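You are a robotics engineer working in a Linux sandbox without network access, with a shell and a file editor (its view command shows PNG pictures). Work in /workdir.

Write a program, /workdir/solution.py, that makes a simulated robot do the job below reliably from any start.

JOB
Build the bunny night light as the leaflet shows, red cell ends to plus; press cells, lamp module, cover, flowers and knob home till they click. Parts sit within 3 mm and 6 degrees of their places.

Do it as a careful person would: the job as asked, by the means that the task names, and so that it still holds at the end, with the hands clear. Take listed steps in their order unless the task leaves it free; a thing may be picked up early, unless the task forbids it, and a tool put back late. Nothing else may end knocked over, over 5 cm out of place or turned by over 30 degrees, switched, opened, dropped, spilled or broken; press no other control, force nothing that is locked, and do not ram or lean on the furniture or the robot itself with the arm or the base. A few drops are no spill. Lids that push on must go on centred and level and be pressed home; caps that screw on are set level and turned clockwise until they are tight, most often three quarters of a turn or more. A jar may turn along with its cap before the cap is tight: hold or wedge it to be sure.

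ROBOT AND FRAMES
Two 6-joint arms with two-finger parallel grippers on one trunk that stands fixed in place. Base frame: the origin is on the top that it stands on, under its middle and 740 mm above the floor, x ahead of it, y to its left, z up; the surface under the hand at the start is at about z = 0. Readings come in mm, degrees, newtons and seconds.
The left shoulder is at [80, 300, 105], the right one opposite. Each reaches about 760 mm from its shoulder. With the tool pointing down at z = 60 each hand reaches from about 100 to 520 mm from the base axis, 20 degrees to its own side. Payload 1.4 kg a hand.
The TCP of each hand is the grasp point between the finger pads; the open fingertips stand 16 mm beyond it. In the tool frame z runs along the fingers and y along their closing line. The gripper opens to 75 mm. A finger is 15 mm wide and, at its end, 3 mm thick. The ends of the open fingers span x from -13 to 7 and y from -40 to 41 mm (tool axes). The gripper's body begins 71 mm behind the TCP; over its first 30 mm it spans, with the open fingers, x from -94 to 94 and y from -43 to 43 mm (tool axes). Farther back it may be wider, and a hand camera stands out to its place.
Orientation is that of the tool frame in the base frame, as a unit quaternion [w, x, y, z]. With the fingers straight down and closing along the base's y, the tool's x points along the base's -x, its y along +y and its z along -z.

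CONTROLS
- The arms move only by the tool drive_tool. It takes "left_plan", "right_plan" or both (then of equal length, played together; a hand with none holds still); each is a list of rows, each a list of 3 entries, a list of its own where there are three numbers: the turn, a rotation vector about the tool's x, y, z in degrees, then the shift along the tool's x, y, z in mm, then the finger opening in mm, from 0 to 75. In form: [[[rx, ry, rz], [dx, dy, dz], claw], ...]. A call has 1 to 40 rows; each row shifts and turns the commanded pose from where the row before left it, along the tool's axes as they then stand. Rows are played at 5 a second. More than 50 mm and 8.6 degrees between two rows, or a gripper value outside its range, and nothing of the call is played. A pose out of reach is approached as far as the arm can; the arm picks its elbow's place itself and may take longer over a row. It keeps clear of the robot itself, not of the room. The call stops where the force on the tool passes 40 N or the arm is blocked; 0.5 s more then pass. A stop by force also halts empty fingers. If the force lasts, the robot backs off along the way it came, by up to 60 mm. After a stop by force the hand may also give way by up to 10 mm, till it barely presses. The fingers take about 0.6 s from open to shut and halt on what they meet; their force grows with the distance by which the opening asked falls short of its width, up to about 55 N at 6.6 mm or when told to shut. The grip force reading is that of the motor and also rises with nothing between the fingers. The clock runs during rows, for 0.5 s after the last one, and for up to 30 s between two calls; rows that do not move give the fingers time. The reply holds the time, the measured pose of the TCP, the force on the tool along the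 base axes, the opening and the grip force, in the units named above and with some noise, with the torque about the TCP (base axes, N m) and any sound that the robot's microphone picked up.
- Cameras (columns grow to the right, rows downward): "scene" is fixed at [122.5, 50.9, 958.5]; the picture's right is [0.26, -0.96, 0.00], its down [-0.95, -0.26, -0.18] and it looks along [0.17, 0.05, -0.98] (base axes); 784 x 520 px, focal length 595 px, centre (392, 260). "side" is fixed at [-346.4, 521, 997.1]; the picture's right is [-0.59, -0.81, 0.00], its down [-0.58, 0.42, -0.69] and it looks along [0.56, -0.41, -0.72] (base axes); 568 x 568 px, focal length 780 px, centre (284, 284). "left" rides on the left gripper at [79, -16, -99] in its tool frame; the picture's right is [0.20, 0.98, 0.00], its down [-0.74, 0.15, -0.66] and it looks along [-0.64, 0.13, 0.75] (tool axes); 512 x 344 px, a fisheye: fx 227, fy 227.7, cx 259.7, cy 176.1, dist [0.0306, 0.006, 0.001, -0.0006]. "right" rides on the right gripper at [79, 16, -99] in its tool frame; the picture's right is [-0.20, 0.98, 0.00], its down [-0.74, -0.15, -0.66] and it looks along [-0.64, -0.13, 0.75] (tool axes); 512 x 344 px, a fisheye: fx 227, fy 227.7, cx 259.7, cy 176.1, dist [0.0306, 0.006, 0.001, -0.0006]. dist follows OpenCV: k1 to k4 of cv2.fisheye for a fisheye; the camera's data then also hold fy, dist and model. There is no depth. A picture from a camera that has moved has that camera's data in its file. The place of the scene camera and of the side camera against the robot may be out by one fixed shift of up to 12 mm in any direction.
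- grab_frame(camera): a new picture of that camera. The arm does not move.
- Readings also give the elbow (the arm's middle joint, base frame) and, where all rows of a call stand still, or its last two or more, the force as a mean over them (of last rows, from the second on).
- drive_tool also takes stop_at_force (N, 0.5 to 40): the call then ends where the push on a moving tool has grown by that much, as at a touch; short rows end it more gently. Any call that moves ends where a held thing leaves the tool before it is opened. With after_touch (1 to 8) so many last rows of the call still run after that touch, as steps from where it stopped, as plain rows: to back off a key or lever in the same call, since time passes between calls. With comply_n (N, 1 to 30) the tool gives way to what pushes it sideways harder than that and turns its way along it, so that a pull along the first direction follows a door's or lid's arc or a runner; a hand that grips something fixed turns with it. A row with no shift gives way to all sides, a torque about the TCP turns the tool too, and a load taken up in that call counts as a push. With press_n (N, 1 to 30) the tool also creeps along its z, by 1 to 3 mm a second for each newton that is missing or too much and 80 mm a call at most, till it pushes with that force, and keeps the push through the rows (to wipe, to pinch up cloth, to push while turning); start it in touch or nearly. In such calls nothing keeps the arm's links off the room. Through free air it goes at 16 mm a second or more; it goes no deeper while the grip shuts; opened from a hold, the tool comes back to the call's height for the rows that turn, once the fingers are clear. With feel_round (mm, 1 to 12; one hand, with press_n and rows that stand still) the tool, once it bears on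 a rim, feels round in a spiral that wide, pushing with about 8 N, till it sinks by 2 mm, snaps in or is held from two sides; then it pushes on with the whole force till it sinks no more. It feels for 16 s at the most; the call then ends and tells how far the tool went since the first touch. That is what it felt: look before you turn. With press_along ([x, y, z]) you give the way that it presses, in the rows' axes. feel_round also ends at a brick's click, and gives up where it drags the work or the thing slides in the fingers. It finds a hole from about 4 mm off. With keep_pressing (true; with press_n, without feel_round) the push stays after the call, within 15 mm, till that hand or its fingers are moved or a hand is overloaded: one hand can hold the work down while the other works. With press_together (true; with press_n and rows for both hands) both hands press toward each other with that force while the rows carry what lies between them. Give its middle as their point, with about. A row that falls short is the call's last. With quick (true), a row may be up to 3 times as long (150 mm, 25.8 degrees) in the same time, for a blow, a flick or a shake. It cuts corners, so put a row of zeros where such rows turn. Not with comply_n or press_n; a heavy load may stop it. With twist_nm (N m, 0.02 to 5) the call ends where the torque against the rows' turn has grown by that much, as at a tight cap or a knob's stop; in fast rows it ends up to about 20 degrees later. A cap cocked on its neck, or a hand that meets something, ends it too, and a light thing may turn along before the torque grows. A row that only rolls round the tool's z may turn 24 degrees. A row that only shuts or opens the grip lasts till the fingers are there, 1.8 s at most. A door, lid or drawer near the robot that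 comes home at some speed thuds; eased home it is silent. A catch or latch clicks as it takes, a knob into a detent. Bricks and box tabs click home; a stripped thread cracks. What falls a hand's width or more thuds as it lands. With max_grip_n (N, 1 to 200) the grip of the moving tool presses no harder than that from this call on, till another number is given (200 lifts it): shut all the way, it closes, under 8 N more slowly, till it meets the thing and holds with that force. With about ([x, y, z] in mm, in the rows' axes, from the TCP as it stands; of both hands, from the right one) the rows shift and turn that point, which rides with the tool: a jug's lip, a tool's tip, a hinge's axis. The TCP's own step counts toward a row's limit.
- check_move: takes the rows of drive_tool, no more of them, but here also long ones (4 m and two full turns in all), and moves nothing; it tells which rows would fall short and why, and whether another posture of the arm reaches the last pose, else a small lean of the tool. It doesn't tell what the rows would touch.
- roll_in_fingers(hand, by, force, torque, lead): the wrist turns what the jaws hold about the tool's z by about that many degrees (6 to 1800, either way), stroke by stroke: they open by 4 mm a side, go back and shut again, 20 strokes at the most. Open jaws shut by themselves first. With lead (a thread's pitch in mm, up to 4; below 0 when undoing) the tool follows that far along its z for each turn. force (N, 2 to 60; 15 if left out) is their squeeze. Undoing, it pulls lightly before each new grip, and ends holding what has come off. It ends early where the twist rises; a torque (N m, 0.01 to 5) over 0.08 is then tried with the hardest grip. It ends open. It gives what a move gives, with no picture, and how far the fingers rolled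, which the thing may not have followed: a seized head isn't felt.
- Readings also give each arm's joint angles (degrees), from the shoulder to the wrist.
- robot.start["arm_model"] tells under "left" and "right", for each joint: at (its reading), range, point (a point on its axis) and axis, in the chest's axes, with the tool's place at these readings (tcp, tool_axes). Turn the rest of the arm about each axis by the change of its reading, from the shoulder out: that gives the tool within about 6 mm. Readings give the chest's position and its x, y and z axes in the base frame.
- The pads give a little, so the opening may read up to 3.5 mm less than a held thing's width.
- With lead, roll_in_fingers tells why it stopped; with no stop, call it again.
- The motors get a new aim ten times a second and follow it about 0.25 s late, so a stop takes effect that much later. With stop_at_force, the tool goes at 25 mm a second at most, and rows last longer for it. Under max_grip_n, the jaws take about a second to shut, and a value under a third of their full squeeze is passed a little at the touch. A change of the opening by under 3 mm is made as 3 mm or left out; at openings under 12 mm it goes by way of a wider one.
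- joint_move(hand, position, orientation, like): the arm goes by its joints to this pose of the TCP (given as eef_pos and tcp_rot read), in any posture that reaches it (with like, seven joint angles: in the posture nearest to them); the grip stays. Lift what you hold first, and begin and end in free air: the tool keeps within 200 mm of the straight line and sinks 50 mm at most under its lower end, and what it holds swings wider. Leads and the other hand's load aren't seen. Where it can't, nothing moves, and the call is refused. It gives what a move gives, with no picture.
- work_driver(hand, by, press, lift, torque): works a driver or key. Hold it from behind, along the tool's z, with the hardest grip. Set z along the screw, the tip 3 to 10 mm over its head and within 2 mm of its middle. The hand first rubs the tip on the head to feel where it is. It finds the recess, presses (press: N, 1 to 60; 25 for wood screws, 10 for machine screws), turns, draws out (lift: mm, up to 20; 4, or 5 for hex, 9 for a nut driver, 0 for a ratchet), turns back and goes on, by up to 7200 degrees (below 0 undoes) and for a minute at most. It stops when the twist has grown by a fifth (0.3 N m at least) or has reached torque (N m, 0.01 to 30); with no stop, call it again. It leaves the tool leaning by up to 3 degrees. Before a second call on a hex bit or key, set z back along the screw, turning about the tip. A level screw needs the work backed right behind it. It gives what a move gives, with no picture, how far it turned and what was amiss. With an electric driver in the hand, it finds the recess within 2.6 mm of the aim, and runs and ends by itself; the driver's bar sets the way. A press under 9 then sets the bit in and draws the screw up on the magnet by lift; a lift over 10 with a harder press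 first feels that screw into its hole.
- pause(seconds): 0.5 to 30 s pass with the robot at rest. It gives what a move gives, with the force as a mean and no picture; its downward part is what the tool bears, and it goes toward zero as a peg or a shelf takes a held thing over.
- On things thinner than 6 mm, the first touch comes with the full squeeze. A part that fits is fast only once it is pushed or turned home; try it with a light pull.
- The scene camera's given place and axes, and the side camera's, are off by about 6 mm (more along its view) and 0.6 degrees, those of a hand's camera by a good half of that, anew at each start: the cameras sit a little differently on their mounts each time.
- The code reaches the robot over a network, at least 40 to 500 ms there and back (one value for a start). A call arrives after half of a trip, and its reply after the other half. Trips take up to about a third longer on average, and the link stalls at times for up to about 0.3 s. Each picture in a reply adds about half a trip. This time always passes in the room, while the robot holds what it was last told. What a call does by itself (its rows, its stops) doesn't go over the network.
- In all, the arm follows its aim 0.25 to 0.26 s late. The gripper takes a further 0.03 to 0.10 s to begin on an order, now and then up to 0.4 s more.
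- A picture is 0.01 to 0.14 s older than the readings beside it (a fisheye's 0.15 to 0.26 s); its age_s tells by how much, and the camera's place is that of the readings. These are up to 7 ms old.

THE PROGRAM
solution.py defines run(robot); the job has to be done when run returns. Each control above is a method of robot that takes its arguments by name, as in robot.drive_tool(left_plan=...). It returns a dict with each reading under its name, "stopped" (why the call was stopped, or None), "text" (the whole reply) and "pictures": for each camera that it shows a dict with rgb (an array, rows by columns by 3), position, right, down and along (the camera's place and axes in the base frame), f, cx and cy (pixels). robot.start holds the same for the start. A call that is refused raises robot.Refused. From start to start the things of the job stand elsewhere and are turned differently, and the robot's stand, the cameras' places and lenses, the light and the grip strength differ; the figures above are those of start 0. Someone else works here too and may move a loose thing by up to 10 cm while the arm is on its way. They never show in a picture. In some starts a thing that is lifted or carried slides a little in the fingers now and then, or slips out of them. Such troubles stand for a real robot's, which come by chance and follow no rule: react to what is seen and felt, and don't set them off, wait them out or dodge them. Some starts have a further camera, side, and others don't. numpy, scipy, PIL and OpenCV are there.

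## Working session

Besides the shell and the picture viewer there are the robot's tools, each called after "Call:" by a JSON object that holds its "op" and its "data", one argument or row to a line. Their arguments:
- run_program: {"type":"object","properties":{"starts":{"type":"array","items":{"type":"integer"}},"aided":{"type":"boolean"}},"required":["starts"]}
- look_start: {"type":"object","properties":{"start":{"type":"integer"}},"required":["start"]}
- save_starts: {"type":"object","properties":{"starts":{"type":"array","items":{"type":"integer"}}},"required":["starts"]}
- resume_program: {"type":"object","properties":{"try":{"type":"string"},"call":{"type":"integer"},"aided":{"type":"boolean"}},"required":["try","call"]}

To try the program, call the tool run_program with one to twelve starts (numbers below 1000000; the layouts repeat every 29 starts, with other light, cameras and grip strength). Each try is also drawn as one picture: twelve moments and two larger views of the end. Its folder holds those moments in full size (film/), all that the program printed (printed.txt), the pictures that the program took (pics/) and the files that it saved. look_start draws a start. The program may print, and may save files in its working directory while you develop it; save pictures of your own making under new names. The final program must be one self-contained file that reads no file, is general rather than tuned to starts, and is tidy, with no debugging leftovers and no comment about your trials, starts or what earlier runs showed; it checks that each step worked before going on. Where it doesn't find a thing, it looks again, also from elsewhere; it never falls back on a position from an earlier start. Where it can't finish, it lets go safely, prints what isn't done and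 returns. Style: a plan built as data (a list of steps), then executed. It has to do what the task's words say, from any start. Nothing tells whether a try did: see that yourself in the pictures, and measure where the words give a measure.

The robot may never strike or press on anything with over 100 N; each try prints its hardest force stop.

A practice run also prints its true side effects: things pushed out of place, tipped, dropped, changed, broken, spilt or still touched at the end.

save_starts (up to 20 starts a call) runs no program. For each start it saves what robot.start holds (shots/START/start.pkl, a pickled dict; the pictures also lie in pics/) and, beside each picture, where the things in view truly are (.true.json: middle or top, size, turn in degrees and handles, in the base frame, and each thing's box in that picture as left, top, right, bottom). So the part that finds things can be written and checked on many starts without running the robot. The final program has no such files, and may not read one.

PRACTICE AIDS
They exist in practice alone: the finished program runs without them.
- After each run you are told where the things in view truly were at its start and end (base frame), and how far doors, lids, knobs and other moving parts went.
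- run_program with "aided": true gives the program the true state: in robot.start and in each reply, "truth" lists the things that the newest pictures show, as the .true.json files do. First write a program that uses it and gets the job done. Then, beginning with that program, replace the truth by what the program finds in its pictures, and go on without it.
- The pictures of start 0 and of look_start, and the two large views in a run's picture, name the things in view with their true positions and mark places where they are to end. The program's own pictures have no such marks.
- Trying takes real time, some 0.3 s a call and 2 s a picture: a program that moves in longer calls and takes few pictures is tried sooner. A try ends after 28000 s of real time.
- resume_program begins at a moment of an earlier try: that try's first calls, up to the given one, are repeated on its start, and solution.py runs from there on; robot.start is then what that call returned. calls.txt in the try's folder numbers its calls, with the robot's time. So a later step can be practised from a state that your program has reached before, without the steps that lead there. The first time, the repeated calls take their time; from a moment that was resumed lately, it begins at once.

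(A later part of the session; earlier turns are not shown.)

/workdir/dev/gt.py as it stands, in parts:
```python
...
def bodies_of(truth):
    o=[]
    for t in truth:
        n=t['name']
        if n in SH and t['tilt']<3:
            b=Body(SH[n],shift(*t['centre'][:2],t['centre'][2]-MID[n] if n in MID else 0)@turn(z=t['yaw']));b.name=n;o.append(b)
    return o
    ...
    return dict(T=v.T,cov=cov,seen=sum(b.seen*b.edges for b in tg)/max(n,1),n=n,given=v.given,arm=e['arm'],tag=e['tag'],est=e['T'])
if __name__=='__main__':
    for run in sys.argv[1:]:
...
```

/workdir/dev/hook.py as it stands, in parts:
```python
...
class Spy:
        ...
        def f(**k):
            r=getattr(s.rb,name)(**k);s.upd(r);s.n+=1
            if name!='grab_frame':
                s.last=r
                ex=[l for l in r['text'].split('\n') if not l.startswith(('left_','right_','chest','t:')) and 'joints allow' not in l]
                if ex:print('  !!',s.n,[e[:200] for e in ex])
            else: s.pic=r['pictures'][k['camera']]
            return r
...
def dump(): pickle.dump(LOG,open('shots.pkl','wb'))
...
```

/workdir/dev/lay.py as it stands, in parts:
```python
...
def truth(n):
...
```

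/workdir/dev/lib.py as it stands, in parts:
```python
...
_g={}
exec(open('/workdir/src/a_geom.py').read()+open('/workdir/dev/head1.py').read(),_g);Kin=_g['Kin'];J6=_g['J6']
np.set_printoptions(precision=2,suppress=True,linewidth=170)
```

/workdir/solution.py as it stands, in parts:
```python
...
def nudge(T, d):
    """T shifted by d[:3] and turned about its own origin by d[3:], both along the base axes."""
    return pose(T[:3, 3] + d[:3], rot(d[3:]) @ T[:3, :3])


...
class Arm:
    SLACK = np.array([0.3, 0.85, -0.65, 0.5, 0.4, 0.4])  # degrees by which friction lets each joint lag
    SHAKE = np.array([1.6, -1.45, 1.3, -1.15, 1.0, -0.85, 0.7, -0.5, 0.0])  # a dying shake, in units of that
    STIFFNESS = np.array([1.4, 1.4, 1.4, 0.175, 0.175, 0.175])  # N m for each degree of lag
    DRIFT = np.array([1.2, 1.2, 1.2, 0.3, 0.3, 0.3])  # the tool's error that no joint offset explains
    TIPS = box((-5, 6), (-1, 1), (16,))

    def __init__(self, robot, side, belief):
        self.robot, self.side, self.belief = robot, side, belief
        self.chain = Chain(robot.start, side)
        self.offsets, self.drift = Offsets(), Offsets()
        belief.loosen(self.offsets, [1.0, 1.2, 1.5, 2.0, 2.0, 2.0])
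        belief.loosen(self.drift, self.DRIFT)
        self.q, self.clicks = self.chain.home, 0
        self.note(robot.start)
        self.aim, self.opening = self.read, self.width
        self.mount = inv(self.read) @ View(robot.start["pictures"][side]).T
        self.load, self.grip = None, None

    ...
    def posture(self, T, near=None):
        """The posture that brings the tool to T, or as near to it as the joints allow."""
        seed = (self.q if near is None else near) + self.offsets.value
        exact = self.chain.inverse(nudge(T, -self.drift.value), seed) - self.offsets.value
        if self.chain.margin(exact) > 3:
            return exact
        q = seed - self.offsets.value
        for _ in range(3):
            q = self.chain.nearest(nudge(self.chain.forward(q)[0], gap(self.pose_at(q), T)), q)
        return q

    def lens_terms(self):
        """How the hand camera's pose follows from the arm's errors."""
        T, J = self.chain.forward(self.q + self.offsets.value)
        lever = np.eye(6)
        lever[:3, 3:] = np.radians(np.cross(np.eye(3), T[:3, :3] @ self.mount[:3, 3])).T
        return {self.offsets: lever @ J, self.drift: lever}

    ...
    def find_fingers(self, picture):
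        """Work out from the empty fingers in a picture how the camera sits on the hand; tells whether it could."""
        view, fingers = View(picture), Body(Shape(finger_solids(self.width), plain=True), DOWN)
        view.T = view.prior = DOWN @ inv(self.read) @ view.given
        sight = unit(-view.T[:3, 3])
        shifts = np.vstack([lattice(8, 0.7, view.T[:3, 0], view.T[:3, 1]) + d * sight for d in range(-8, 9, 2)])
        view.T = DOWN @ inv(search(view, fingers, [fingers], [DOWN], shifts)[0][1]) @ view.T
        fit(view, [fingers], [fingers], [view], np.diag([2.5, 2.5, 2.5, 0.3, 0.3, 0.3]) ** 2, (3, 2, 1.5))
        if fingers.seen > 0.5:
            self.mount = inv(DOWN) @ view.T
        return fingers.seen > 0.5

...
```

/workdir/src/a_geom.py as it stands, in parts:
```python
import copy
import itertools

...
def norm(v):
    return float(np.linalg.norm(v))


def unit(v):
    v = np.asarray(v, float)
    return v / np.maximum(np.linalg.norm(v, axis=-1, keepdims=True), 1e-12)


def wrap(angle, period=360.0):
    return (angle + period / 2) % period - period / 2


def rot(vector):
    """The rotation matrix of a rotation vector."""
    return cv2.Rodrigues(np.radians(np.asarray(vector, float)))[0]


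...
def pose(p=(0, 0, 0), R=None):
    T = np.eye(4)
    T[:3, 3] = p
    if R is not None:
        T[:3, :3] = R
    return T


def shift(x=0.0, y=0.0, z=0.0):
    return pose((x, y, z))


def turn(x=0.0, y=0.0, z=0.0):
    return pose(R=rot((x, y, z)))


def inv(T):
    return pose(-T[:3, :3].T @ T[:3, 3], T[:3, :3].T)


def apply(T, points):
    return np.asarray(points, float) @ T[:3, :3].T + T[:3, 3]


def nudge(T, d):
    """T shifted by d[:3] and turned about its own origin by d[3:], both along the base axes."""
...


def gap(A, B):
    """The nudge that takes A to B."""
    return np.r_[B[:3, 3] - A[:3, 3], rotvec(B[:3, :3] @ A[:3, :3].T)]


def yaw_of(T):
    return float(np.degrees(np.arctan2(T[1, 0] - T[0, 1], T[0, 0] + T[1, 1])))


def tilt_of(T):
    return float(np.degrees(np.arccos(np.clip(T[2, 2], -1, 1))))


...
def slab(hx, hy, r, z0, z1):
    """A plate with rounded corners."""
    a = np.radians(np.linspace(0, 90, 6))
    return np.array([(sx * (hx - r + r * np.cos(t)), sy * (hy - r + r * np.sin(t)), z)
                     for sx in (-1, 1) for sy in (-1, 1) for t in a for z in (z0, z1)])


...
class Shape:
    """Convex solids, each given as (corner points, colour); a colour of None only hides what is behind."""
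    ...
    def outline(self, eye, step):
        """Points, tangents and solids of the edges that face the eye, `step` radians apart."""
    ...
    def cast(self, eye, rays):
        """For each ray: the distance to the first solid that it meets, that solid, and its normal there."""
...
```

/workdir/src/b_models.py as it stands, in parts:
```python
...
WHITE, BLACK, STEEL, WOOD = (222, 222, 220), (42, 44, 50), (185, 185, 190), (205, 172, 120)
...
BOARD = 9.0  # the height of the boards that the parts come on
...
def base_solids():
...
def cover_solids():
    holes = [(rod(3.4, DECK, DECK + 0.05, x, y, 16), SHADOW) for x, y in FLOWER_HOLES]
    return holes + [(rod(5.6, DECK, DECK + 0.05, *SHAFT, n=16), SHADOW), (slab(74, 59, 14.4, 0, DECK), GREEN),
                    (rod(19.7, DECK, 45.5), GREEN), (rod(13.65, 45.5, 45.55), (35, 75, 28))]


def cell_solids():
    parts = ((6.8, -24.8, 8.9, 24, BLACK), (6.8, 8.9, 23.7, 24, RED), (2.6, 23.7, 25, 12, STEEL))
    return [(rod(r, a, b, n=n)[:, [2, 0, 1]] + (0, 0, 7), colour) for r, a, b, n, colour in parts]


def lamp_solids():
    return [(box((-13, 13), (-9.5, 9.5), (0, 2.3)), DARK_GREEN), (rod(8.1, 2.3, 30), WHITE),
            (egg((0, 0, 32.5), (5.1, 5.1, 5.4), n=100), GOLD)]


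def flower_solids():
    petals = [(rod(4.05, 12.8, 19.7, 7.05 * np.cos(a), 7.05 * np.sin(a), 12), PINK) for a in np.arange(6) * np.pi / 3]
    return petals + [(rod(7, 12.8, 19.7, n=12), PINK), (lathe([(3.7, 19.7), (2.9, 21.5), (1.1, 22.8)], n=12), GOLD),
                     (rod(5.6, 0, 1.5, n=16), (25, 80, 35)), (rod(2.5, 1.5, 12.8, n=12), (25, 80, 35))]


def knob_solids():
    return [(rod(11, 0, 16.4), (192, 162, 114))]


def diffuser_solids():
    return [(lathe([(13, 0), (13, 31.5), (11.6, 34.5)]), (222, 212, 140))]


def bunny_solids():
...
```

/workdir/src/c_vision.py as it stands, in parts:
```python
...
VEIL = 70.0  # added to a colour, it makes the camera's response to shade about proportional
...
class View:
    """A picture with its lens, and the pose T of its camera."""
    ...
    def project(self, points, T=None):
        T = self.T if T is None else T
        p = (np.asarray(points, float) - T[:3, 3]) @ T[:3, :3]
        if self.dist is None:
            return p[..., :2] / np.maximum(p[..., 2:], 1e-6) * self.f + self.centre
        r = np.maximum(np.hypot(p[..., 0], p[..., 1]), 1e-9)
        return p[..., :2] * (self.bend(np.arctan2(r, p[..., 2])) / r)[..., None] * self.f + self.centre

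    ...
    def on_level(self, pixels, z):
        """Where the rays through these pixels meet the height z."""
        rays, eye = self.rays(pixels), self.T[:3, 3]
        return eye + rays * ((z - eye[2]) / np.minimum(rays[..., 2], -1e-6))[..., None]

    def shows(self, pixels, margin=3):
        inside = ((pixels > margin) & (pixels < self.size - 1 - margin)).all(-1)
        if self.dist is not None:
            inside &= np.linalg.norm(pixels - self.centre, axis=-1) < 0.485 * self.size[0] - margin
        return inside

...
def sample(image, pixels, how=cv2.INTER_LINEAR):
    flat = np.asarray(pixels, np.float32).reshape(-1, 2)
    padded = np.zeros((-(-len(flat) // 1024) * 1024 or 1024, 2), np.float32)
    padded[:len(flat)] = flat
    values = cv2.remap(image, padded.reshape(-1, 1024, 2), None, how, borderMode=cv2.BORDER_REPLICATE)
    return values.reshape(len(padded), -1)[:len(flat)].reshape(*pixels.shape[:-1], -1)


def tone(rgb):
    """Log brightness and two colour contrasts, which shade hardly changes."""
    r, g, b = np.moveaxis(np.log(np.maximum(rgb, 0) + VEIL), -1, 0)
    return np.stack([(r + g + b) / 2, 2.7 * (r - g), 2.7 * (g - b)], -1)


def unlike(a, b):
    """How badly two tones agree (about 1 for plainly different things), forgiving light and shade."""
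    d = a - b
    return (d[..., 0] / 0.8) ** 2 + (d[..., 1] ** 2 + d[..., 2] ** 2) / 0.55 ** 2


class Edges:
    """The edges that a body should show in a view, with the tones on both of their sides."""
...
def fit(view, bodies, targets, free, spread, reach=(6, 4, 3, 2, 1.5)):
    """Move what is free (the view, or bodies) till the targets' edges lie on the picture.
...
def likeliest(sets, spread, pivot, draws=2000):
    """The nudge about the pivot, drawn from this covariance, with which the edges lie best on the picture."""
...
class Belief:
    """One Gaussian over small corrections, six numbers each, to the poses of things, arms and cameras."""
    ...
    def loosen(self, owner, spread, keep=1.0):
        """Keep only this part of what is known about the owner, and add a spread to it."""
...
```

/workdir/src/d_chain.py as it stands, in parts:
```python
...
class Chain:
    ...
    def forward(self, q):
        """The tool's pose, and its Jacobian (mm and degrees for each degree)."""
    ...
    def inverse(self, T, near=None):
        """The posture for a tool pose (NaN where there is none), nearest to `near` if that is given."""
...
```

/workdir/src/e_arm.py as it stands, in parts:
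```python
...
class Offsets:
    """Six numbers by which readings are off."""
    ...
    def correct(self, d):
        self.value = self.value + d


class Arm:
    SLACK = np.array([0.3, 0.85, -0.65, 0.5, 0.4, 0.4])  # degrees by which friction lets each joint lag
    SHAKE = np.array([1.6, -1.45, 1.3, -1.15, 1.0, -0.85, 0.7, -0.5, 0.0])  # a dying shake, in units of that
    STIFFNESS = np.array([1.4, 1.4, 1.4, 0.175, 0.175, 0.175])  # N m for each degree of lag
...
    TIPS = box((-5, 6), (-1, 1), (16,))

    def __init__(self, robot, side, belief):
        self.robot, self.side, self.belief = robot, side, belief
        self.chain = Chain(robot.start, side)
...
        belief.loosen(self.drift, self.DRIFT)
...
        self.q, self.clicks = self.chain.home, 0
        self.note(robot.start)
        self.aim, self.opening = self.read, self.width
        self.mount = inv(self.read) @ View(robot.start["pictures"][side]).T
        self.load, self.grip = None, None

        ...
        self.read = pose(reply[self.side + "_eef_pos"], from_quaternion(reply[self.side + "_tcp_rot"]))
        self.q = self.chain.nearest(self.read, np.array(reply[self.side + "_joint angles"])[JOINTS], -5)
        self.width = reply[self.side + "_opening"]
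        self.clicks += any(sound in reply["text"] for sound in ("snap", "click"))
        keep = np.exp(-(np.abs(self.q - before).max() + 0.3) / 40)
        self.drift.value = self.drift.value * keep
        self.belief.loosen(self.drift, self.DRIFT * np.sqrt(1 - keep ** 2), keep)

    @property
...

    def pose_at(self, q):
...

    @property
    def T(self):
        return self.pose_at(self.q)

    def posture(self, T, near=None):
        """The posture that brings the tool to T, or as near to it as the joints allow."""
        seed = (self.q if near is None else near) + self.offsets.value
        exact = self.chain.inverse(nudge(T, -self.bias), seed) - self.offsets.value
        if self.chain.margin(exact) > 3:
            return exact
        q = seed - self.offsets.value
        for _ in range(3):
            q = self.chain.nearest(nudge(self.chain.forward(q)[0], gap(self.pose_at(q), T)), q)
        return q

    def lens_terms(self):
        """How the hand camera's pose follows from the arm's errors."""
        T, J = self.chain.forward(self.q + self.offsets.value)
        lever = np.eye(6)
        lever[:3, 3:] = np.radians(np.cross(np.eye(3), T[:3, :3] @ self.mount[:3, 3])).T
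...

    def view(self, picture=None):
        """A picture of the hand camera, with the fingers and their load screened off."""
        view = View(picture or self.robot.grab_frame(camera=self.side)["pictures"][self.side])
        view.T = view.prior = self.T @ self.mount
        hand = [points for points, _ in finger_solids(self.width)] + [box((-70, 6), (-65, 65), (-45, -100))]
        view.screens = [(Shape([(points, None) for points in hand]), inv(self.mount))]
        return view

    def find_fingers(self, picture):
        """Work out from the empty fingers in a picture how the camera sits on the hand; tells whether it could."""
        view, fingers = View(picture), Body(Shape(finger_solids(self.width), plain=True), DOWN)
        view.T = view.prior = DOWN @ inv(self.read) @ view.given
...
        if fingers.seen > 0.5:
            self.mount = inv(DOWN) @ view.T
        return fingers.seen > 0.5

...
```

View /workdir/dev/v.png

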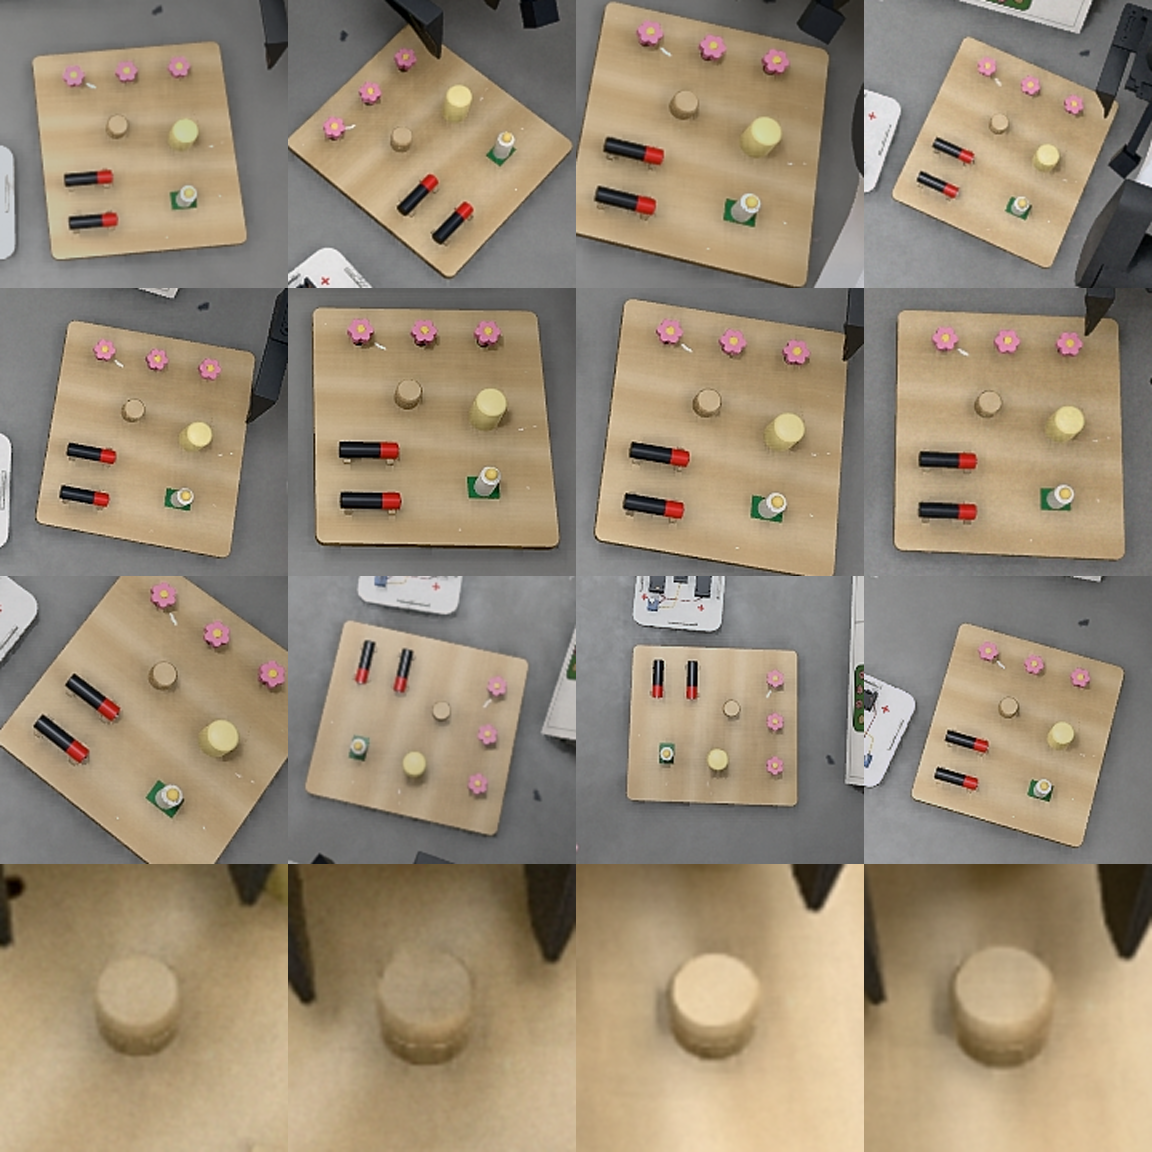

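```bash
cd /workdir && python - <<'EOF'
import re
p='src/e_arm.py';s=open(p).read()
s=s.replace('''    DRIFT = np.array([1.2, 1.2, 1.2, 0.3, 0.3, 0.3])  # the tool's error that no joint offset explains
''','''    DRIFT = np.array([0.8, 0.8, 1.3, 0.25, 0.25, 0.2])  # the part of the tool's error that changes with the posture
''')
s=s.replace('''        self.offsets, self.drift = Offsets(), Offsets()
        belief.loosen(self.offsets, [1.0, 1.2, 1.5, 2.0, 2.0, 2.0])
        belief.loosen(self.drift, self.DRIFT)
''','''        self.offsets, self.sag, self.drift = Offsets(), Offsets(), Offsets()
        self.sag.correct([0, 0, 0, 0, -0.8, 0])
        belief.loosen(self.offsets, [0.4, 0.45, 0.3, 3.0, 1.8, 2.6])
        belief.loosen(self.sag, [1.5, 1.5, 1.2, 0.3, 0.35, 0.3])
        belief.loosen(self.drift, self.DRIFT)
        self.start_slopes = self.chain.forward(self.chain.home)[1] * np.c_[[1, 1, 1, 0, 0, 0]]
''')
s=s.replace('''    def pose_at(self, q):
        return nudge(self.chain.forward(q + self.offsets.value)[0], self.drift.value)
''','''    @property
    def bias(self):
        """The tool's error beside the joints' offsets; the readings are zeroed in the starting posture."""
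        return self.sag.value + self.drift.value - self.start_slopes @ self.offsets.value

    def pose_at(self, q):
        return nudge(self.chain.forward(q + self.offsets.value)[0], self.bias)
''')
s=s.replace("self.chain.inverse(nudge(T, -self.drift.value), seed)","self.chain.inverse(nudge(T, -self.bias), seed)")
s=s.replace("return {self.offsets: lever @ J, self.drift: lever}","return {self.offsets: lever @ (J - self.start_slopes), self.sag: lever, self.drift: lever}")
a=s.index("        sight = unit(-view.T[:3, 3])");b=s.index("        fit(view, [fingers]")
s=s[:a]+'''        spread = np.diag([3.5, 3.5, 3.5, 0.3, 0.3, 0.3]) ** 2
        view.T = nudge(view.T, -likeliest([Edges(view, fingers, [fingers])], spread, view.T[:3, 3]))
'''+s[b:]
s=s.replace("fit(view, [fingers], [fingers], [view], np.diag([2.5, 2.5, 2.5, 0.3, 0.3, 0.3]) ** 2, (3, 2, 1.5))","fit(view, [fingers], [fingers], [view], spread, (3, 2, 1.5))")
open(p,'w').write(s)
p='src/a_geom.py';s=open(p).read()
s=s.replace('''    return pose(T[:3, 3] + d[:3], rot(d[3:]) @ T[:3, :3])
''','''    moved = np.array(T, float)
    moved[..., :3, 3] += d[:3]
    moved[..., :3, :3] = rot(d[3:]) @ T[..., :3, :3]
    return moved
''')
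open(p,'w').write(s)
EOF
cd dev && cat > t.py <<'EOF'
from lay import *
class R: pass
for n in range(29):
    st=pickle.load(open(f'../shots/{n}/start.pkl','rb'));r=R();r.start=st;B=Belief();s=f'{n:2d} '
    for h in('left','right'):
        a=Arm(r,h,B);m=a.mount;ok=a.find_fingers(st['pictures'][h]);s+=f'{int(ok)} {gap(m,a.mount).round(1)} '
    t=truth(n);b=t['shade'][0] if 'shade' in t else None;l=t['leaflet'][0]
    print(s,'cam',np.round(st['pictures']['scene']['position']),int('side' in st['pictures']),'bunny',b and b['centre'][:2])
v=View(pickle.load(open(f'../shots/0/start.pkl','rb'))['pictures']['scene']);print(v.on_level(np.array([[405.,460],[372,460],[230,370]]),0))
EOF
python t.py
```

```text
 0 1 [ 1.   1.6 -2.8  0.  -0.1 -0.1] 1 [-2.7 -2.3  2.3  0.3 -0.4 -0. ]  cam [122.  51. 958.] 1 bunny [217.0, 200.0]
 1 1 [ 2.5  2.1 -1.8 -0.2 -0.2 -0.1] 1 [-7.3 -1.1  9.5 -0.1 -0.3  0.1]  cam [ 73.  17. 967.] 1 bunny [245.0, 249.0]
 2 1 [-8.4  3.9  6.3 -0.2 -0.1 -0.1] 1 [-4.4  0.2  8.  -0.2 -0.2  0.2]  cam [115. 227. 930.] 1 bunny [267.0, 140.0]
 3 1 [-3.5  1.3  3.1 -0.5 -0.1  0.1] 1 [-2.8 -0.3  4.4  0.1 -0.2  0.1]  cam [-57.  13. 934.] 1 bunny [277.0, 241.0]
 4 1 [-2.3 -0.2  4.1 -0.5 -0.2  0.1] 1 [-1.7  0.6  4.9  0.3 -0.2 -0. ]  cam [130. -78. 990.] 1 bunny [287.0, 230.0]
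 5 1 [-5.7  2.8  0.5 -0.1 -0.3 -0.1] 1 [ 0.9  3.4  1.2 -0.2 -0.2  0.2]  cam [ -43. -109. 1293.] 1 bunny [177.0, 149.0]
 6 1 [ 4.4  3.   0.3 -0.1 -0.1 -0.2] 1 [ 2.2  1.3 -2.8  0.3 -0.2 -0.1]  cam [  0. -15. 982.] 1 bunny [312.0, 249.0]
 7 1 [ 2.7  1.4 -0.8 -0.3 -0.2 -0. ] 1 [-3.1  1.6  4.   0.2 -0.2 -0. ]  cam [136. -28. 953.] 1 bunny [273.0, 186.0]
 8 1 [-5.2  1.3  2.8 -0.3 -0.2  0. ] 1 [-7.2 -1.9  4.6  0.  -0.3  0. ]  cam [ -39. -102.  961.] 1 bunny [235.0, 368.0]
 9 1 [-1.2  0.1  1.  -0.3 -0.1 -0. ] 1 [ 0.8  3.7  2.6  0.  -0.2  0. ]  cam [-45.  -4. 907.] 1 bunny [258.0, 243.0]
10 1 [ 0.  -2.5  0.1  0.  -0.  -0.1] 1 [-1.6  0.   4.6  0.2 -0.3 -0. ]  cam [ 65.  26. 960.] 1 bunny [307.0, 302.0]
11 1 [-2.5 -1.2  1.  -0.2 -0.1  0. ] 1 [ 0.3  1.5  2.1 -0.1 -0.2  0.2]  cam [ -50. -146.  997.] 1 bunny [157.0, 248.0]
12 1 [ 3.1 -0.7  3.1 -0.2 -0.1 -0.1] 1 [ 0.3 -0.4 -1.9 -0.  -0.2  0.1]  cam [108.  11. 973.] 1 bunny [415.0, 314.0]
13 1 [-0.9  0.5  3.1  0.1 -0.2 -0.2] 1 [-1.5  1.9 -0.2  0.1 -0.1 -0.1]  cam [ 202.  -36. 1067.] 1 bunny [268.0, 351.0]
14 1 [-0.5 -1.  -2.1  0.1 -0.1 -0.2] 1 [ 3.2  3.7 -3.2  0.1 -0.1  0. ]  cam [-22. -73. 945.] 1 bunny [180.0, 197.0]
15 1 [ 2.  -1.2 -1.3 -0.3 -0.2  0. ] 1 [-10.5  -2.4   7.4   0.2  -0.4  -0.1]  cam [ 109. -106.  962.] 1 bunny [281.0, 298.0]
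16 1 [-5.9  2.6  4.3 -0.2 -0.  -0. ] 1 [-3.7  1.6  8.1 -0.  -0.2  0.1]  cam [  72. -126. 1000.] 1 bunny [210.0, 252.0]
17 1 [-0.5  1.6  3.6 -0.2 -0.1 -0.1] 1 [-1.7  1.9  0.1  0.2 -0.2 -0.1]  cam [ -4.  71. 922.] 1 bunny [307.0, 206.0]
18 1 [ 0.8  1.7 -3.7  0.   0.  -0. ] 1 [-2.2  2.2  3.8  0.2 -0.3 -0. ]  cam [145. -69. 981.] 1 bunny [197.0, 175.0]
19 1 [-0.4  1.2  4.  -0.5 -0.2  0. ] 1 [ 3.1 -1.6 -0.6  0.3 -0.1 -0. ]  cam [ 365. -229. 1338.] 1 bunny [370.0, 266.0]
20 1 [ 0.8  1.8 -2.  -0.2 -0.1 -0.1] 1 [-2.4  2.7  7.   0.2 -0.1 -0.1]  cam [ 255. -109. 1017.] 1 bunny [243.0, 369.0]
21 1 [-1.7  1.4  1.4  0.  -0.1 -0.2] 1 [-1.1  0.8  3.3 -0.  -0.3  0.1]  cam [ 392.  110. 1068.] 1 bunny [211.0, 298.0]
22 1 [ 3.8  0.2  2.2 -0.1 -0.  -0.1] 1 [-3.2 -1.7  6.7  0.2 -0.1  0.1]  cam [  98. -162.  956.] 1 bunny [317.0, 367.0]
23 1 [-0.4 -1.   8.  -0.5 -0.   0.1] 1 [-3.8  0.5  8.2  0.2 -0.2 -0. ]  cam [296.  82. 980.] 1 bunny [303.0, 182.0]
24 1 [-1.9 -2.   2.3 -0.1 -0.1 -0.1] 1 [-1.8 -0.2  5.1 -0.  -0.1  0.2]  cam [  -8.  -65. 1296.] 1 bunny [258.0, 286.0]
25 1 [ 4.2  0.  -0.9 -0.2 -0.2 -0. ] 1 [ 1.9  4.6  2.8  0.1 -0.1  0.1]  cam [ 394.  -29. 1010.] 1 bunny [291.0, 203.0]
26 1 [ 0.   0.  -3.8 -0.4 -0.1 -0. ] 1 [-0.   0.4  3.   0.2 -0.2 -0. ]  cam [  61.   -9. 1023.] 1 bunny [194.0, 213.0]
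27 1 [-7.3  1.1  6.1 -0.  -0.2 -0.2] 1 [-2.6  1.4  5.9 -0.1 -0.1  0.1]  cam [160. 223. 960.] 1 bunny [307.0, 65.0]
28 1 [ 0.4  0.8  0.1 -0.2 -0.2  0. ] 1 [ 2.5  0.5 -3.9 -0.1 -0.2  0.1]  cam [ 170. -243.  952.] 1 bunny [184.0, 237.0]
[[ -9.49  -6.12   0.  ]
 [-22.97  43.02   0.  ]
 [ 49.06 296.96   0.  ]]
```

```bash
cd /workdir && sed -i 's/spread = np.diag(\[3.5, 3.5, 3.5, 0.3, 0.3, 0.3\])/spread = np.diag([4.5, 3.0, 4.5, 0.3, 0.3, 0.3])/' src/e_arm.py && cat >> src/b_models.py <<'EOF'


@dataclass(eq=False)
class Kind:
    """What is known of one kind of thing: how it looks, where it is held, and how it goes into its place."""
    name: str
    solids: list
    period: float = 360.0  # it is the same after this turn; 0: it is round
    plain: bool = False  # its shading shows no edges
    pinch: tuple = (0, 0, 0)  # the point between the pads
    past: float = 5.0  # how far the fingertips go past that point
    sides: tuple = tuple(range(0, 360, 15))  # the turns of the hand with which it can be held
    width: float = 0.0  # between the pads
    squeeze: float = 200.0
    clear: float = 0.0  # this far above its place it is free of the night light
    entry: float = 0.0  # this far above its place it meets its seat
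    clicks: bool = True


MAT = Kind("cover board", [(slab(95, 120, 8, 0, BOARD), WOOD)], period=180)
TRAY = Kind("fittings board", [(slab(100, 110, 8, 0, BOARD), WOOD)], period=180)
BASE = Kind("base", base_solids())
CELL = Kind("cell", cell_solids(), pinch=(0, 0, 7), past=4.5, sides=(0, 180), width=13.5, clear=20, entry=8)
LAMP = Kind("lamp module", lamp_solids(), period=180, pinch=(0, 0, 20), past=6, width=15.5, clear=12, entry=7)
COVER = Kind("cover", cover_solids(), pinch=(0, 0, 39), width=39.5, clear=56, entry=7)
FLOWER = Kind("flower", flower_solids(), period=60, pinch=(0, 0, 16), past=7, sides=tuple(range(0, 360, 60)),
              width=21, clear=11, entry=6)
KNOB = Kind("knob", knob_solids(), period=0, pinch=(0, 0, 10), width=21.5, clear=16, entry=11)
DIFFUSER = Kind("diffuser", diffuser_solids(), period=0, plain=True, pinch=(0, 0, 26), past=6, width=25.5,
                squeeze=12, clear=22, clicks=False)
BUNNY = Kind("bunny", bunny_solids(), plain=True, pinch=(9, 1.4, 18), past=7, sides=(0, 180, 15, -15), width=45,
             squeeze=15, clear=32, clicks=False)
EOF
sed -i 's/^import itertools$/import itertools\nfrom dataclasses import dataclass/' src/a_geom.py
cat > src/f_bench.py <<'EOF'


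# ----------------------------------------------------------------------------
# The bench: where everything stands, kept up to date from the pictures.
# ----------------------------------------------------------------------------

SAME = np.eye(6)
AREA = np.array([[20.0, -560.0], [620.0, 560.0]])  # the corners of the part of the table that is searched


class Thing(Body):
    def __init__(self, kind):
        super().__init__(None, np.eye(4))
        self.kind, self.name, self.solids = kind, kind.name, []
        self.add(kind.solids, np.eye(4))

    def add(self, solids, T):
        """Make these solids, at the pose T in its own frame, a part of the thing."""
        self.solids = self.solids + [(apply(T, points), colour) for points, colour in solids]
        self.shape = Shape(self.solids, self.kind.plain)
        self.outer = self.shape.points[ConvexHull(self.shape.points).vertices]

    @property
    def sighted(self):
        return self.edges >= 12 and self.seen > 0.4

    def covers(self, points, margin=0.0):
        """Whether these points lie over or under the thing."""
        sides = ConvexHull(apply(self.T, self.outer)[:, :2]).equations
        return (np.asarray(points)[..., :2] @ sides[:, :2].T + sides[:, 2]).max(-1) < margin


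def guesses(view, thing, rest, level, count):
    """The poses, each `rest` turned and shifted, at which the picture has the thing's colours and outline."""
    radius = np.linalg.norm(apply(rest, thing.outer)[:, :2], axis=1).max()
    cell = float(np.clip(radius / 20, 1.5, 5))
    n = int(radius / cell) + 5
    plan = np.dstack([*np.mgrid[-n:n + 1, -n:n + 1] * cell, np.zeros((2 * n + 1,) * 2)])
    eye = np.array([0, 0, 1e4])
    depth, which, _ = thing.shape.cast(apply(inv(rest), eye), unit(plan.reshape(-1, 3) - eye) @ rest[:3, :3])
    heights, which = (1e4 - depth).reshape(plan.shape[:2]), which.reshape(plan.shape[:2])

    grid = np.dstack(np.mgrid[AREA[0, 0]:AREA[1, 0]:cell, AREA[0, 1]:AREA[1, 1]:cell])
    tones = cv2.GaussianBlur(view.tones, (0, 0), max(0.3, 0.3 * cell * view.f[0] / view.T[2, 3]))

    def from_above(height):
        pixels = view.project(np.dstack([grid, np.full(grid.shape[:2], level + height)]))
        return sample(tones, pixels), view.shows(pixels)

    def spread(mask, cells):
        return cv2.dilate(mask.astype(np.uint8), cv2.getStructuringElement(cv2.MORPH_ELLIPSE, (2 * cells + 1,) * 2)) > 0

    layers = []
    for colour in {solid[3] for solid in thing.shape.solids}:
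        mask = np.isin(which, [k for k, solid in enumerate(thing.shape.solids) if solid[3] == colour])
        if mask.sum() >= 4:
            seen, shown = from_above(np.median(heights[mask]))
            around = spread(mask, 4) & ~spread(mask, 1)
            like = np.exp(-3 * unlike(seen, tone(np.array(colour, float)))) * shown
            layers.append((like, mask / mask.sum() - 0.6 * around / around.sum(), mask.sum() ** 0.25))
    layers = [(like, kernel * weight / sum(layer[2] for layer in layers)) for like, kernel, weight in layers]
    rim = spread(which >= 0, 1) & spread(which < 0, 1)
    around = spread(rim, 3) & ~spread(rim, 1)
    seen, shown = from_above(np.median(heights[rim & (which >= 0)]))
    slope = np.linalg.norm(np.concatenate(np.gradient(seen, axis=(0, 1)), -1), axis=-1) * shown
    layers.append((slope / (slope + 0.05), rim / rim.sum() - around / around.sum()))

    upright = tilt_of(rest) < 1
    period = thing.kind.period if upright else 360
    yaws = np.linspace(0, period, int(np.ceil(period / np.degrees(2.5 * cell / radius))), endpoint=False) if period else [0.0]
    scores = np.array([sum(cv2.filter2D(image.astype(np.float32), -1, cv2.warpAffine(
        kernel, cv2.getRotationMatrix2D((n, n), yaw, 1), kernel.shape), borderType=cv2.BORDER_CONSTANT)
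        for image, kernel in layers) for yaw in yaws])
    found = []
    for _ in range(count):
        k, i, j = np.unravel_index(scores.argmax(), scores.shape)
        found.append((shift(*grid[i, j], level) @ turn(z=yaws[k]) @ rest, scores[k, i, j]))
        near = np.abs(wrap(np.array(yaws) - yaws[k], period or 360)) < 40
        scores[near] -= 9 * (np.linalg.norm(grid - grid[i, j], axis=-1) < 0.7 * radius)
    return found
EOF
cd dev && cat > det0.py <<'EOF'
from lay import *
K={'coverboard':(MAT,0),'fittingsboard':(TRAY,0),'base':(BASE,0),'cover':(COVER,9),'cell':(CELL,9),'module':(LAMP,9),'peg':(FLOWER,9),'knob':(KNOB,9),'diffuser':(DIFFUSER,9),'shade':(BUNNY,9)}
TH={k:Thing(v[0]) for k,v in K.items()}
tt={k:0 for k in K}
for n in map(int,sys.argv[1:]) if sys.argv[1:] else range(29):
    st=pickle.load(open(f'../shots/{n}/start.pkl','rb'));t=truth(n);v=View(st['pictures']['scene']);s=f'{n:2d}'
    for k,(kind,z) in K.items():
        t0=time.time();g=guesses(v,TH[k],np.eye(4),z,8);tt[k]+=time.time()-t0;r=''
        for x in t.get(k,[]):
            ok=[i for i,(T,sc) in enumerate(g) if norm(T[:2,3]-x['centre'][:2])<32 and (not kind.period or kind.period==60 or abs(wrap(yaw_of(T)-x['yaw'],kind.period))<25)]
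            r+=str(ok[0]) if ok else 'X'
        m=len(t.get(k,[0]));s+=f' {k[:4]} {r} {g[m-1][1]:.2f}/{g[m][1]:.2f}'
    print(s.replace('0.','.'))
print(tt)
EOF
python det0.py
```

```text
 0 cove 2 .66/.58 fitt 0 .86/.60 base 0 .73/.71 cove 0 .39/.35 cell 01 .64/.58 modu 1 .41/.41 peg XXX .27/.25 knob X .66/.54 diff 0 .67/.41 shad 0 .80/.78
 1 cove 3 .68/.60 fitt 0 .89/.58 base 0 .68/.64 cove 4 .38/.35 cell 01 .57/.55 modu 3 .42/.39 peg XXX .27/.26 knob X .63/.59 diff 0 .56/.37 shad 0 .70/.69
 2 cove 2 .69/.63 fitt 0 .88/.59 base 1 .81/.78 cove 2 .37/.35 cell 13 .68/.68 modu 3 .41/.40 peg XXX .27/.26 knob X .67/.63 diff 0 .80/.47 shad 0 .85/.81
 3 cove 2 .69/.61 fitt 0 .88/.63 base 1 .80/.78 cove 0 .51/.45 cell 01 .62/.61 modu 1 .44/.42 peg XXX .25/.25 knob X .67/.62 diff 0 .78/.45 shad 1 .72/.71
 4 cove 2 .61/.60 fitt 0 .83/.52 base 1 .70/.69 cove X .36/.35 cell 01 .54/.53 modu 1 .42/.40 peg XXX .25/.25 knob X .65/.53 diff 0 .74/.41 shad X .66/.65
 5 cove 2 .63/.54 fitt 0 .76/.57 base 1 .71/.69 cove 0 .37/.36 cell XX .61/.61 modu 3 .43/.40 peg XXX .24/.22 knob X .54/.51 diff 0 .59/.39 shad 1 .71/.71
 6 cove 2 .59/.59 fitt 0 .82/.49 base 0 .76/.71 cove 0 .51/.51 cell XX .60/.60 modu 0 .42/.41 peg XXX .25/.25 knob X .56/.55 diff 0 .79/.34 shad X .65/.65
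 7 cove 2 .66/.62 fitt 0 .88/.55 base 0 .75/.73 cove 0 .40/.36 cell 01 .71/.65 modu X .46/.43 peg XXX .25/.25 knob X .65/.56 diff 0 .81/.47 shad 0 .83/.81
 8 cove 3 .59/.58 fitt 0 .81/.53 base 1 .69/.69 cove 0 .37/.36 cell 00 .56/.55 modu 1 .37/.36 peg XXX .25/.25 knob X .60/.53 diff 0 .71/.37 shad X .70/.61
 9 cove 2 .71/.63 fitt 0 .88/.59 base 1 .80/.77 cove 1 .38/.37 cell 01 .65/.61 modu 0 .43/.39 peg XXX .25/.25 knob X .69/.66 diff 0 .80/.39 shad X .72/.70
10 cove 2 .70/.62 fitt 0 .88/.56 base 1 .74/.74 cove 7 .34/.33 cell 01 .72/.66 modu 1 .44/.42 peg XXX .27/.27 knob X .70/.60 diff 0 .72/.43 shad 1 .74/.70
11 cove 2 .62/.57 fitt 0 .81/.51 base 0 .71/.69 cove 0 .32/.32 cell XX .54/.54 modu 1 .42/.40 peg XXX .24/.24 knob X .56/.54 diff 0 .62/.37 shad X .63/.61
12 cove 2 .70/.68 fitt 0 .88/.57 base 0 .74/.71 cove 0 .46/.42 cell 01 .70/.61 modu 0 .43/.41 peg XXX .24/.24 knob X .70/.56 diff 0 .78/.45 shad X .72/.68
13 cove 1 .61/.56 fitt 0 .74/.56 base 1 .69/.68 cove 1 .50/.46 cell 01 .63/.58 modu 4 .47/.46 peg XXX .28/.27 knob X .63/.57 diff 0 .79/.36 shad X .72/.68
14 cove 2 .67/.59 fitt 0 .89/.56 base 0 .73/.71 cove 2 .37/.35 cell 01 .59/.57 modu 1 .42/.42 peg XXX .26/.25 knob X .69/.56 diff 0 .78/.47 shad 0 .70/.69
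15 cove 2 .62/.61 fitt 0 .83/.56 base 1 .71/.71 cove 3 .34/.32 cell 00 .60/.57 modu 0 .40/.40 peg XXX .26/.25 knob X .64/.53 diff 0 .75/.38 shad X .68/.66
16 cove 2 .61/.58 fitt 0 .76/.53 base 0 .73/.68 cove 0 .37/.36 cell 1X .56/.55 modu 1 .39/.38 peg XXX .25/.25 knob X .59/.52 diff 0 .73/.33 shad X .65/.64
17 cove 3 .78/.64 fitt 0 .90/.59 base 1 .75/.73 cove 3 .39/.36 cell 01 .59/.59 modu X .48/.46 peg XXX .28/.27 knob X .66/.64 diff 0 .64/.42 shad 2 .67/.66
18 cove 2 .59/.59 fitt 0 .77/.53 base 0 .65/.65 cove 0 .45/.41 cell 01 .67/.61 modu 0 .42/.40 peg XXX .25/.25 knob X .69/.56 diff 0 .72/.39 shad 0 .77/.77
19 cove 2 .46/.40 fitt 0 .67/.39 base 0 .68/.68 cove X .37/.37 cell XX .65/.62 modu X .43/.42 peg XXX .25/.25 knob X .45/.38 diff 0 .60/.25 shad X .64/.64
20 cove 2 .52/.43 fitt 0 .67/.45 base 0 .70/.64 cove X .35/.33 cell XX .70/.64 modu X .44/.42 peg XXX .27/.26 knob X .45/.44 diff 0 .66/.30 shad 5 .66/.65
21 cove X .59/.57 fitt 0 .83/.48 base 0 .63/.60 cove 2 .32/.31 cell 7X .54/.53 modu 4 .42/.42 peg XXX .25/.24 knob X .58/.57 diff 0 .67/.31 shad X .70/.68
22 cove 2 .59/.56 fitt 0 .80/.53 base 0 .69/.68 cove 4 .34/.34 cell 00 .56/.56 modu 0 .43/.41 peg XXX .25/.24 knob X .68/.56 diff 0 .75/.35 shad X .68/.65
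23 cove 4 .64/.61 fitt 0 .84/.60 base 1 .73/.72 cove 0 .39/.38 cell 01 .61/.60 modu X .46/.46 peg XXX .28/.28 knob X .64/.56 diff 0 .76/.42 shad 0 .78/.74
24 cove 7 .65/.52 fitt 0 .83/.54 base 1 .71/.68 cove 1 .35/.33 cell XX .68/.63 modu 0 .41/.39 peg XXX .28/.26 knob X .58/.53 diff 0 .58/.38 shad X .72/.67
25 cove 4 .61/.51 fitt 0 .76/.48 base 0 .66/.62 cove 2 .35/.34 cell 10 .61/.56 modu X .43/.42 peg XXX .27/.26 knob X .60/.58 diff 0 .66/.28 shad 0 .80/.77
26 cove 2 .69/.63 fitt 0 .87/.53 base 0 .74/.71 cove 0 .41/.38 cell 01 .60/.56 modu 5 .44/.42 peg XXX .29/.28 knob X .67/.65 diff 0 .75/.41 shad 0 .81/.79
27 cove 2 .66/.64 fitt 0 .78/.56 base 1 .79/.78 cove 0 .47/.45 cell 03 .67/.67 modu 4 .41/.41 peg XXX .26/.26 knob X .64/.60 diff 0 .85/.53 shad 0 .79/.78
28 cove 2 .54/.51 fitt 0 .75/.47 base 0 .72/.69 cove 0 .42/.40 cell 2X .58/.56 modu 1 .41/.41 peg XXX .25/.25 knob X .58/.54 diff 0 .75/.28 shad 2 .64/.63
{'coverboard': 3.6572766304016113, 'fittingsboard': 3.5298635959625244, 'base': 21.63646697998047, 'cover': 14.653634786605835, 'cell': 43.053733110427856, 'module': 20.407634735107422, 'peg': 7.175871849060059, 'knob': 3.4995200634002686, 'diffuser': 3.4916582107543945, 'shade': 38.19768166542053}
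```

```bash
cd /workdir/dev && cat > scn.py <<'EOF'
from lay import *
import gt
def alltruth(n): return [x for v in truth(n).values() for x in v]
if __name__=='__main__':
    out={};S={}
    for n in range(29):
        st=pickle.load(open(f'../shots/{n}/start.pkl','rb'));v=View(st['pictures']['scene']);B=gt.bodies_of(alltruth(n))
        tg=[b for b in B if any(k in b.name for k in('base','fittings','cell','peg','module'))]
        sets=[x for x in(Edges(v,b,B,3) for b in tg) if len(x.points)>=6];tg=[x.body for x in sets]
        d=likeliest(sets,np.diag([13,13,12,.4,.4,.6])**2,v.T[:3,3],5000);v.T=v.prior=nudge(v.T,-d)
        fit(v,B,tg,[v]+tg,np.diag([8,8,8,.6,.6,.6]+[.4,.4,.1,.02,.02,.4]*len(tg))**2,(3,2,1.5));out[n]=v.T
        rest=[b for b in B if b not in tg]
        for b in rest: fit(v,B,[b],[b],np.diag([1,1,.1,.1,.1,1])**2,(2,1.5))
        print(n,gap(v.given,v.T).round(1),' '.join(f'{b.name.split()[-1][:4]}{b.seen:.1f}'.replace('0.','.') for b in B))
        px=np.dstack(np.meshgrid(np.arange(0,v.size[0],1.),np.arange(0,v.size[1],1.)));dep,own,col=v.cast(B,px.reshape(-1,2))
        own=own.reshape(px.shape[:2]);col=col.reshape(*px.shape[:2],3)
        for k,b in enumerate(B):
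            if b.seen<.6:continue
            for c in {s[3] for s in b.shape.solids}:
                want=np.array(c,float) if not b.shape.plain else (np.array(c)+VEIL)*.9-VEIL
                m=(own==k)&(np.abs(col-want).max(-1)<6);m=cv2.erode(m.astype('u1'),np.ones((2,2)))>0
                if m.sum()>3:S.setdefault((b.name.split()[-1],c),[]).append(np.median(v.rgb[m],0))
    pickle.dump(out,open('scn.pkl','wb'))
    for k,a in S.items():
        a=np.array(a);d=tone(a)-tone(np.array(k[1],float));print(k,len(a),np.median(a,0).round(),'dtone',d.mean(0),d.std(0))
EOF
python scn.py
```

```text
0 [ 2.5  2.9 -3.9  0.1 -0.1 -0.3] base.9 diff.8 shad.8 cell.9 cell.9 modu.8 cove.9 knob1.0 peg.8 peg.8 peg.8 boar1.0 boar1.0
1 [ 4.3 -4.3 -2.9 -0.2 -0.1 -0.5] base.8 diff.8 shad.8 cell.9 cell1.0 modu.8 cove.9 knob1.0 peg.8 peg.8 peg.8 boar.7 boar1.0
2 [ 0.6 -2.8  4.2  0.2 -0.  -0.7] base.8 diff.5 shad.8 cell.9 cell.9 modu.8 cove.9 knob1.0 peg.9 peg.8 peg.8 boar1.0 boar.7
3 [ -1.6 -10.7  -2.7  -0.4   0.1  -0.3] base.9 diff.8 shad.8 cell1.0 cell.9 modu.8 cove1.0 knob1.0 peg.8 peg.8 peg.8 boar1.0 boar1.0
4 [ 5.5  4.7 -0.9  0.2  0.5  0. ] base.9 diff.5 shad.8 cell1.0 cell.9 modu.8 knob.9 peg.9 peg1.0 peg.8 boar.8 boar1.0
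5 [ 1.7 -4.1 17.4  0.2 -0.  -0.1] base.9 diff.6 shad.9 cell1.0 cell.9 modu.7 cove1.0 knob1.0 peg.9 peg.9 peg.9 boar.9 boar.9
6 [-6.3  3.6 -2.5  0.2  0.1 -0.2] base.8 diff.6 cell.9 cell.9 modu.9 cove.9 knob1.0 peg.9 peg.9 peg.8 boar.9 boar1.0
7 [ 1.8 -0.4 -3.5 -0.  -0.1  0.5] base.9 diff.5 shad.8 cell1.0 cell.9 modu.8 cove1.0 knob1.0 peg.9 peg.9 peg.8 boar.9 boar1.0
8 [ -3.9   0.3 -14.5  -0.2   0.4   0.1] base.8 diff.5 shad.5 cell.9 cell1.0 modu.8 cove.9 knob.9 peg.7 peg.9 peg.9 boar.8 boar1.0
9 [-8.5 -0.1  1.  -0.1  0.1 -0.2] base.9 diff.6 shad.6 cell1.0 cell1.0 modu.9 cove.9 knob.9 peg.9 peg.8 peg.8 boar.8 boar1.0
10 [-0.8 10.2  1.9 -0.5  0.1  0.3] base.9 diff.5 shad.8 cell1.0 cell1.0 modu.8 cove.6 knob.9 peg.8 peg.9 peg.9 boar.9 boar.9
11 [ 2.2  4.   3.  -0.3 -0.3 -0.3] base.9 diff.7 cell.9 cell.9 modu.8 knob1.0 peg.9 peg.8 peg.8 boar.7 boar1.0
12 [-6.1 -0.6 -5.7  0.  -0.5 -0.5] base.8 diff.5 shad.5 cell.9 cell.9 modu.8 cove.9 knob1.0 peg.9 peg.9 peg.9 boar.9 boar1.0
13 [ 8.1 11.   3.6  0.3  0.2 -0.2] base.9 diff.2 cell1.0 cell.9 modu.8 cove.9 knob1.0 peg.9 peg.9 peg.7 boar.9 boar.9
14 [ 4.7 -8.3 -4.5 -0.2  0.1 -0.2] base.9 diff.6 cell.9 cell.9 modu.9 cove.9 knob1.0 peg.8 peg.9 peg1.0 boar.9 boar1.0
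15 [  1.4   1.5 -10.9   0.4   0.8  -0.1] base.9 diff.4 shad.6 cell1.0 cell.9 modu.8 cove.9 knob.9 peg.9 peg.9 peg.9 boar.9 boar.8
16 [  4.6  11.3 -16.1  -0.1  -0.1  -0.5] base.8 diff.4 cell.9 cell.9 modu.8 knob.8 peg.8 peg.8 peg.9 boar.7 boar.9
17 [-5.7 -6.8  5.8 -0.3  0.2 -0.4] base.9 diff.6 shad.8 cell1.0 cell.9 modu.9 cove.8 knob1.0 peg.8 peg.8 peg.8 boar.9 boar1.0
18 [ 9.9 11.4 -5.5 -0.1 -0.2 -0.3] base.9 diff.5 cell1.0 cell.9 modu.9 cove.9 knob.8 peg.9 peg.8 peg.9 boar1.0 boar.9
19 [ 9.1  8.1  2.   0.1 -0.2 -0.2] base.8 diff.1 shad.7 cell.8 cell.9 modu.5 cove.5 knob.0 peg.7 peg.8 peg.8 boar.8 boar1.0
20 [ 6.7  2.2  2.6 -0.  -0.3  0.6] base.9 diff.2 shad.7 cell1.0 cell.9 modu.5 cove.6 knob.0 peg.9 peg.8 peg.8 boar.8 boar1.0
21 [ -0.8  -1.3 -13.6  -0.3  -0.3   0.2] base1.0 diff.6 cell1.0 cell1.0 modu.8 knob.0 peg.9 peg1.0 peg1.0 boar.5 boar1.0
22 [-14.    5.4  -2.7  -0.4   0.2  -0.3] base.9 diff.5 cell.9 cell.9 modu.9 cove.9 knob1.0 peg.8 peg.9 peg.8 boar1.0 boar.9
23 [ 5.8  2.8 -3.5  0.3  0.  -0.4] base.9 diff.4 shad.7 cell.8 cell.9 modu.8 cove.7 knob1.0 peg.9 peg.8 peg.8 boar.9 boar.9
24 [ 2.8 14.1  4.6 -0.  -0.2 -0.1] base.9 diff.5 shad.8 cell.9 cell.9 modu.8 cove.9 knob1.0 peg.8 peg.8 peg.9 boar.7 boar1.0
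25 [-5.5  3.2  4.5 -0.6 -0.1  0.3] base1.0 diff.4 shad.8 cell1.0 cell1.0 modu.8 cove.8 knob.0 peg1.0 peg.9 peg.8 boar.8 boar1.0
26 [ 4.8 -2.9  4.1 -0.7  0.5 -0.4] base.9 diff.4 shad.7 cell.9 cell.9 modu.8 cove.8 knob1.0 peg.9 peg.8 peg.8 boar.8 boar1.0
27 [ 6.8  0.8 -0.7 -0.2  0.1 -0.5] base.9 diff.6 shad.8 cell.9 cell.9 modu.8 cove.9 knob.9 peg.8 peg.6 peg.9 boar1.0 boar1.0
28 [-11.5  -4.9   0.1  -0.7  -0.1  -0.3] base.9 diff.5 cell.9 cell.9 modu.8 cove.9 knob.9 peg.8 peg.8 peg.8 boar.8 boar1.0
('base', (222, 222, 220)) 29 [213. 213. 214.] dtone [-0.04  0.01 -0.03] [0.04 0.03 0.01]
('base', (42, 44, 50)) 29 [73. 77. 82.] dtone [ 0.36 -0.03  0.04] [0.09 0.02 0.02]
('base', (185, 185, 190)) 21 [210. 207. 212.] dtone [0.07 0.01 0.01] [0.19 0.04 0.03]
('base', (200, 42, 42)) 24 [164.  93.  91.] dtone [ 0.26 -1.26  0.03] [0.17 0.33 0.04]
('base', (50, 105, 175)) 29 [ 95. 117. 150.] dtone [0.11 0.65 0.41] [0.1  0.12 0.09]
('diffuser', (222, 212, 140)) 5 [209. 203. 149.] dtone [-0.01 -0.03 -0.2 ] [0.04 0.05 0.03]
('shade', (222, 222, 220)) 17 [205. 204. 206.] dtone [-0.1  -0.   -0.03] [0.11 0.01 0.01]
('cell', (42, 44, 50)) 58 [65. 65. 70.] dtone [0.27 0.06 0.02] [0.19 0.07 0.02]
('cell', (200, 42, 42)) 58 [197.  61.  56.] dtone [ 0.15 -0.52  0.11] [0.12 0.26 0.06]
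('module', (222, 222, 220)) 27 [212. 205. 193.] dtone [-0.1   0.05  0.11] [0.06 0.04 0.04]
('module', (28, 100, 48)) 27 [48. 94. 57.] dtone [ 0.1   0.56 -0.29] [0.08 0.21 0.08]
('cover', (35, 75, 28)) 23 [23. 35.  7.] dtone [-0.2   0.48 -0.38] [0.39 0.25 0.23]
('cover', (85, 150, 75)) 23 [ 85. 130.  83.] dtone [ 0.03  0.31 -0.44] [0.19 0.05 0.08]
('cover', (28, 42, 24)) 23 [ 5. 18.  0.] dtone [-0.3   0.01  0.09] [0.25 0.16 0.22]
('knob', (192, 162, 114)) 25 [193. 170. 137.] dtone [ 0.08 -0.1  -0.22] [0.04 0.01 0.02]
('peg', (220, 115, 160)) 87 [207. 137. 163.] dtone [ 0.03 -0.42  0.27] [0.07 0.06 0.04]
('board', (205, 172, 120)) 57 [178. 156. 122.] dtone [-0.09 -0.1  -0.23] [0.09 0.02 0.04]
('shade', (42, 44, 50)) 1 [2. 3. 0.] dtone [-0.72  0.02  0.24] [0. 0. 0.]
```

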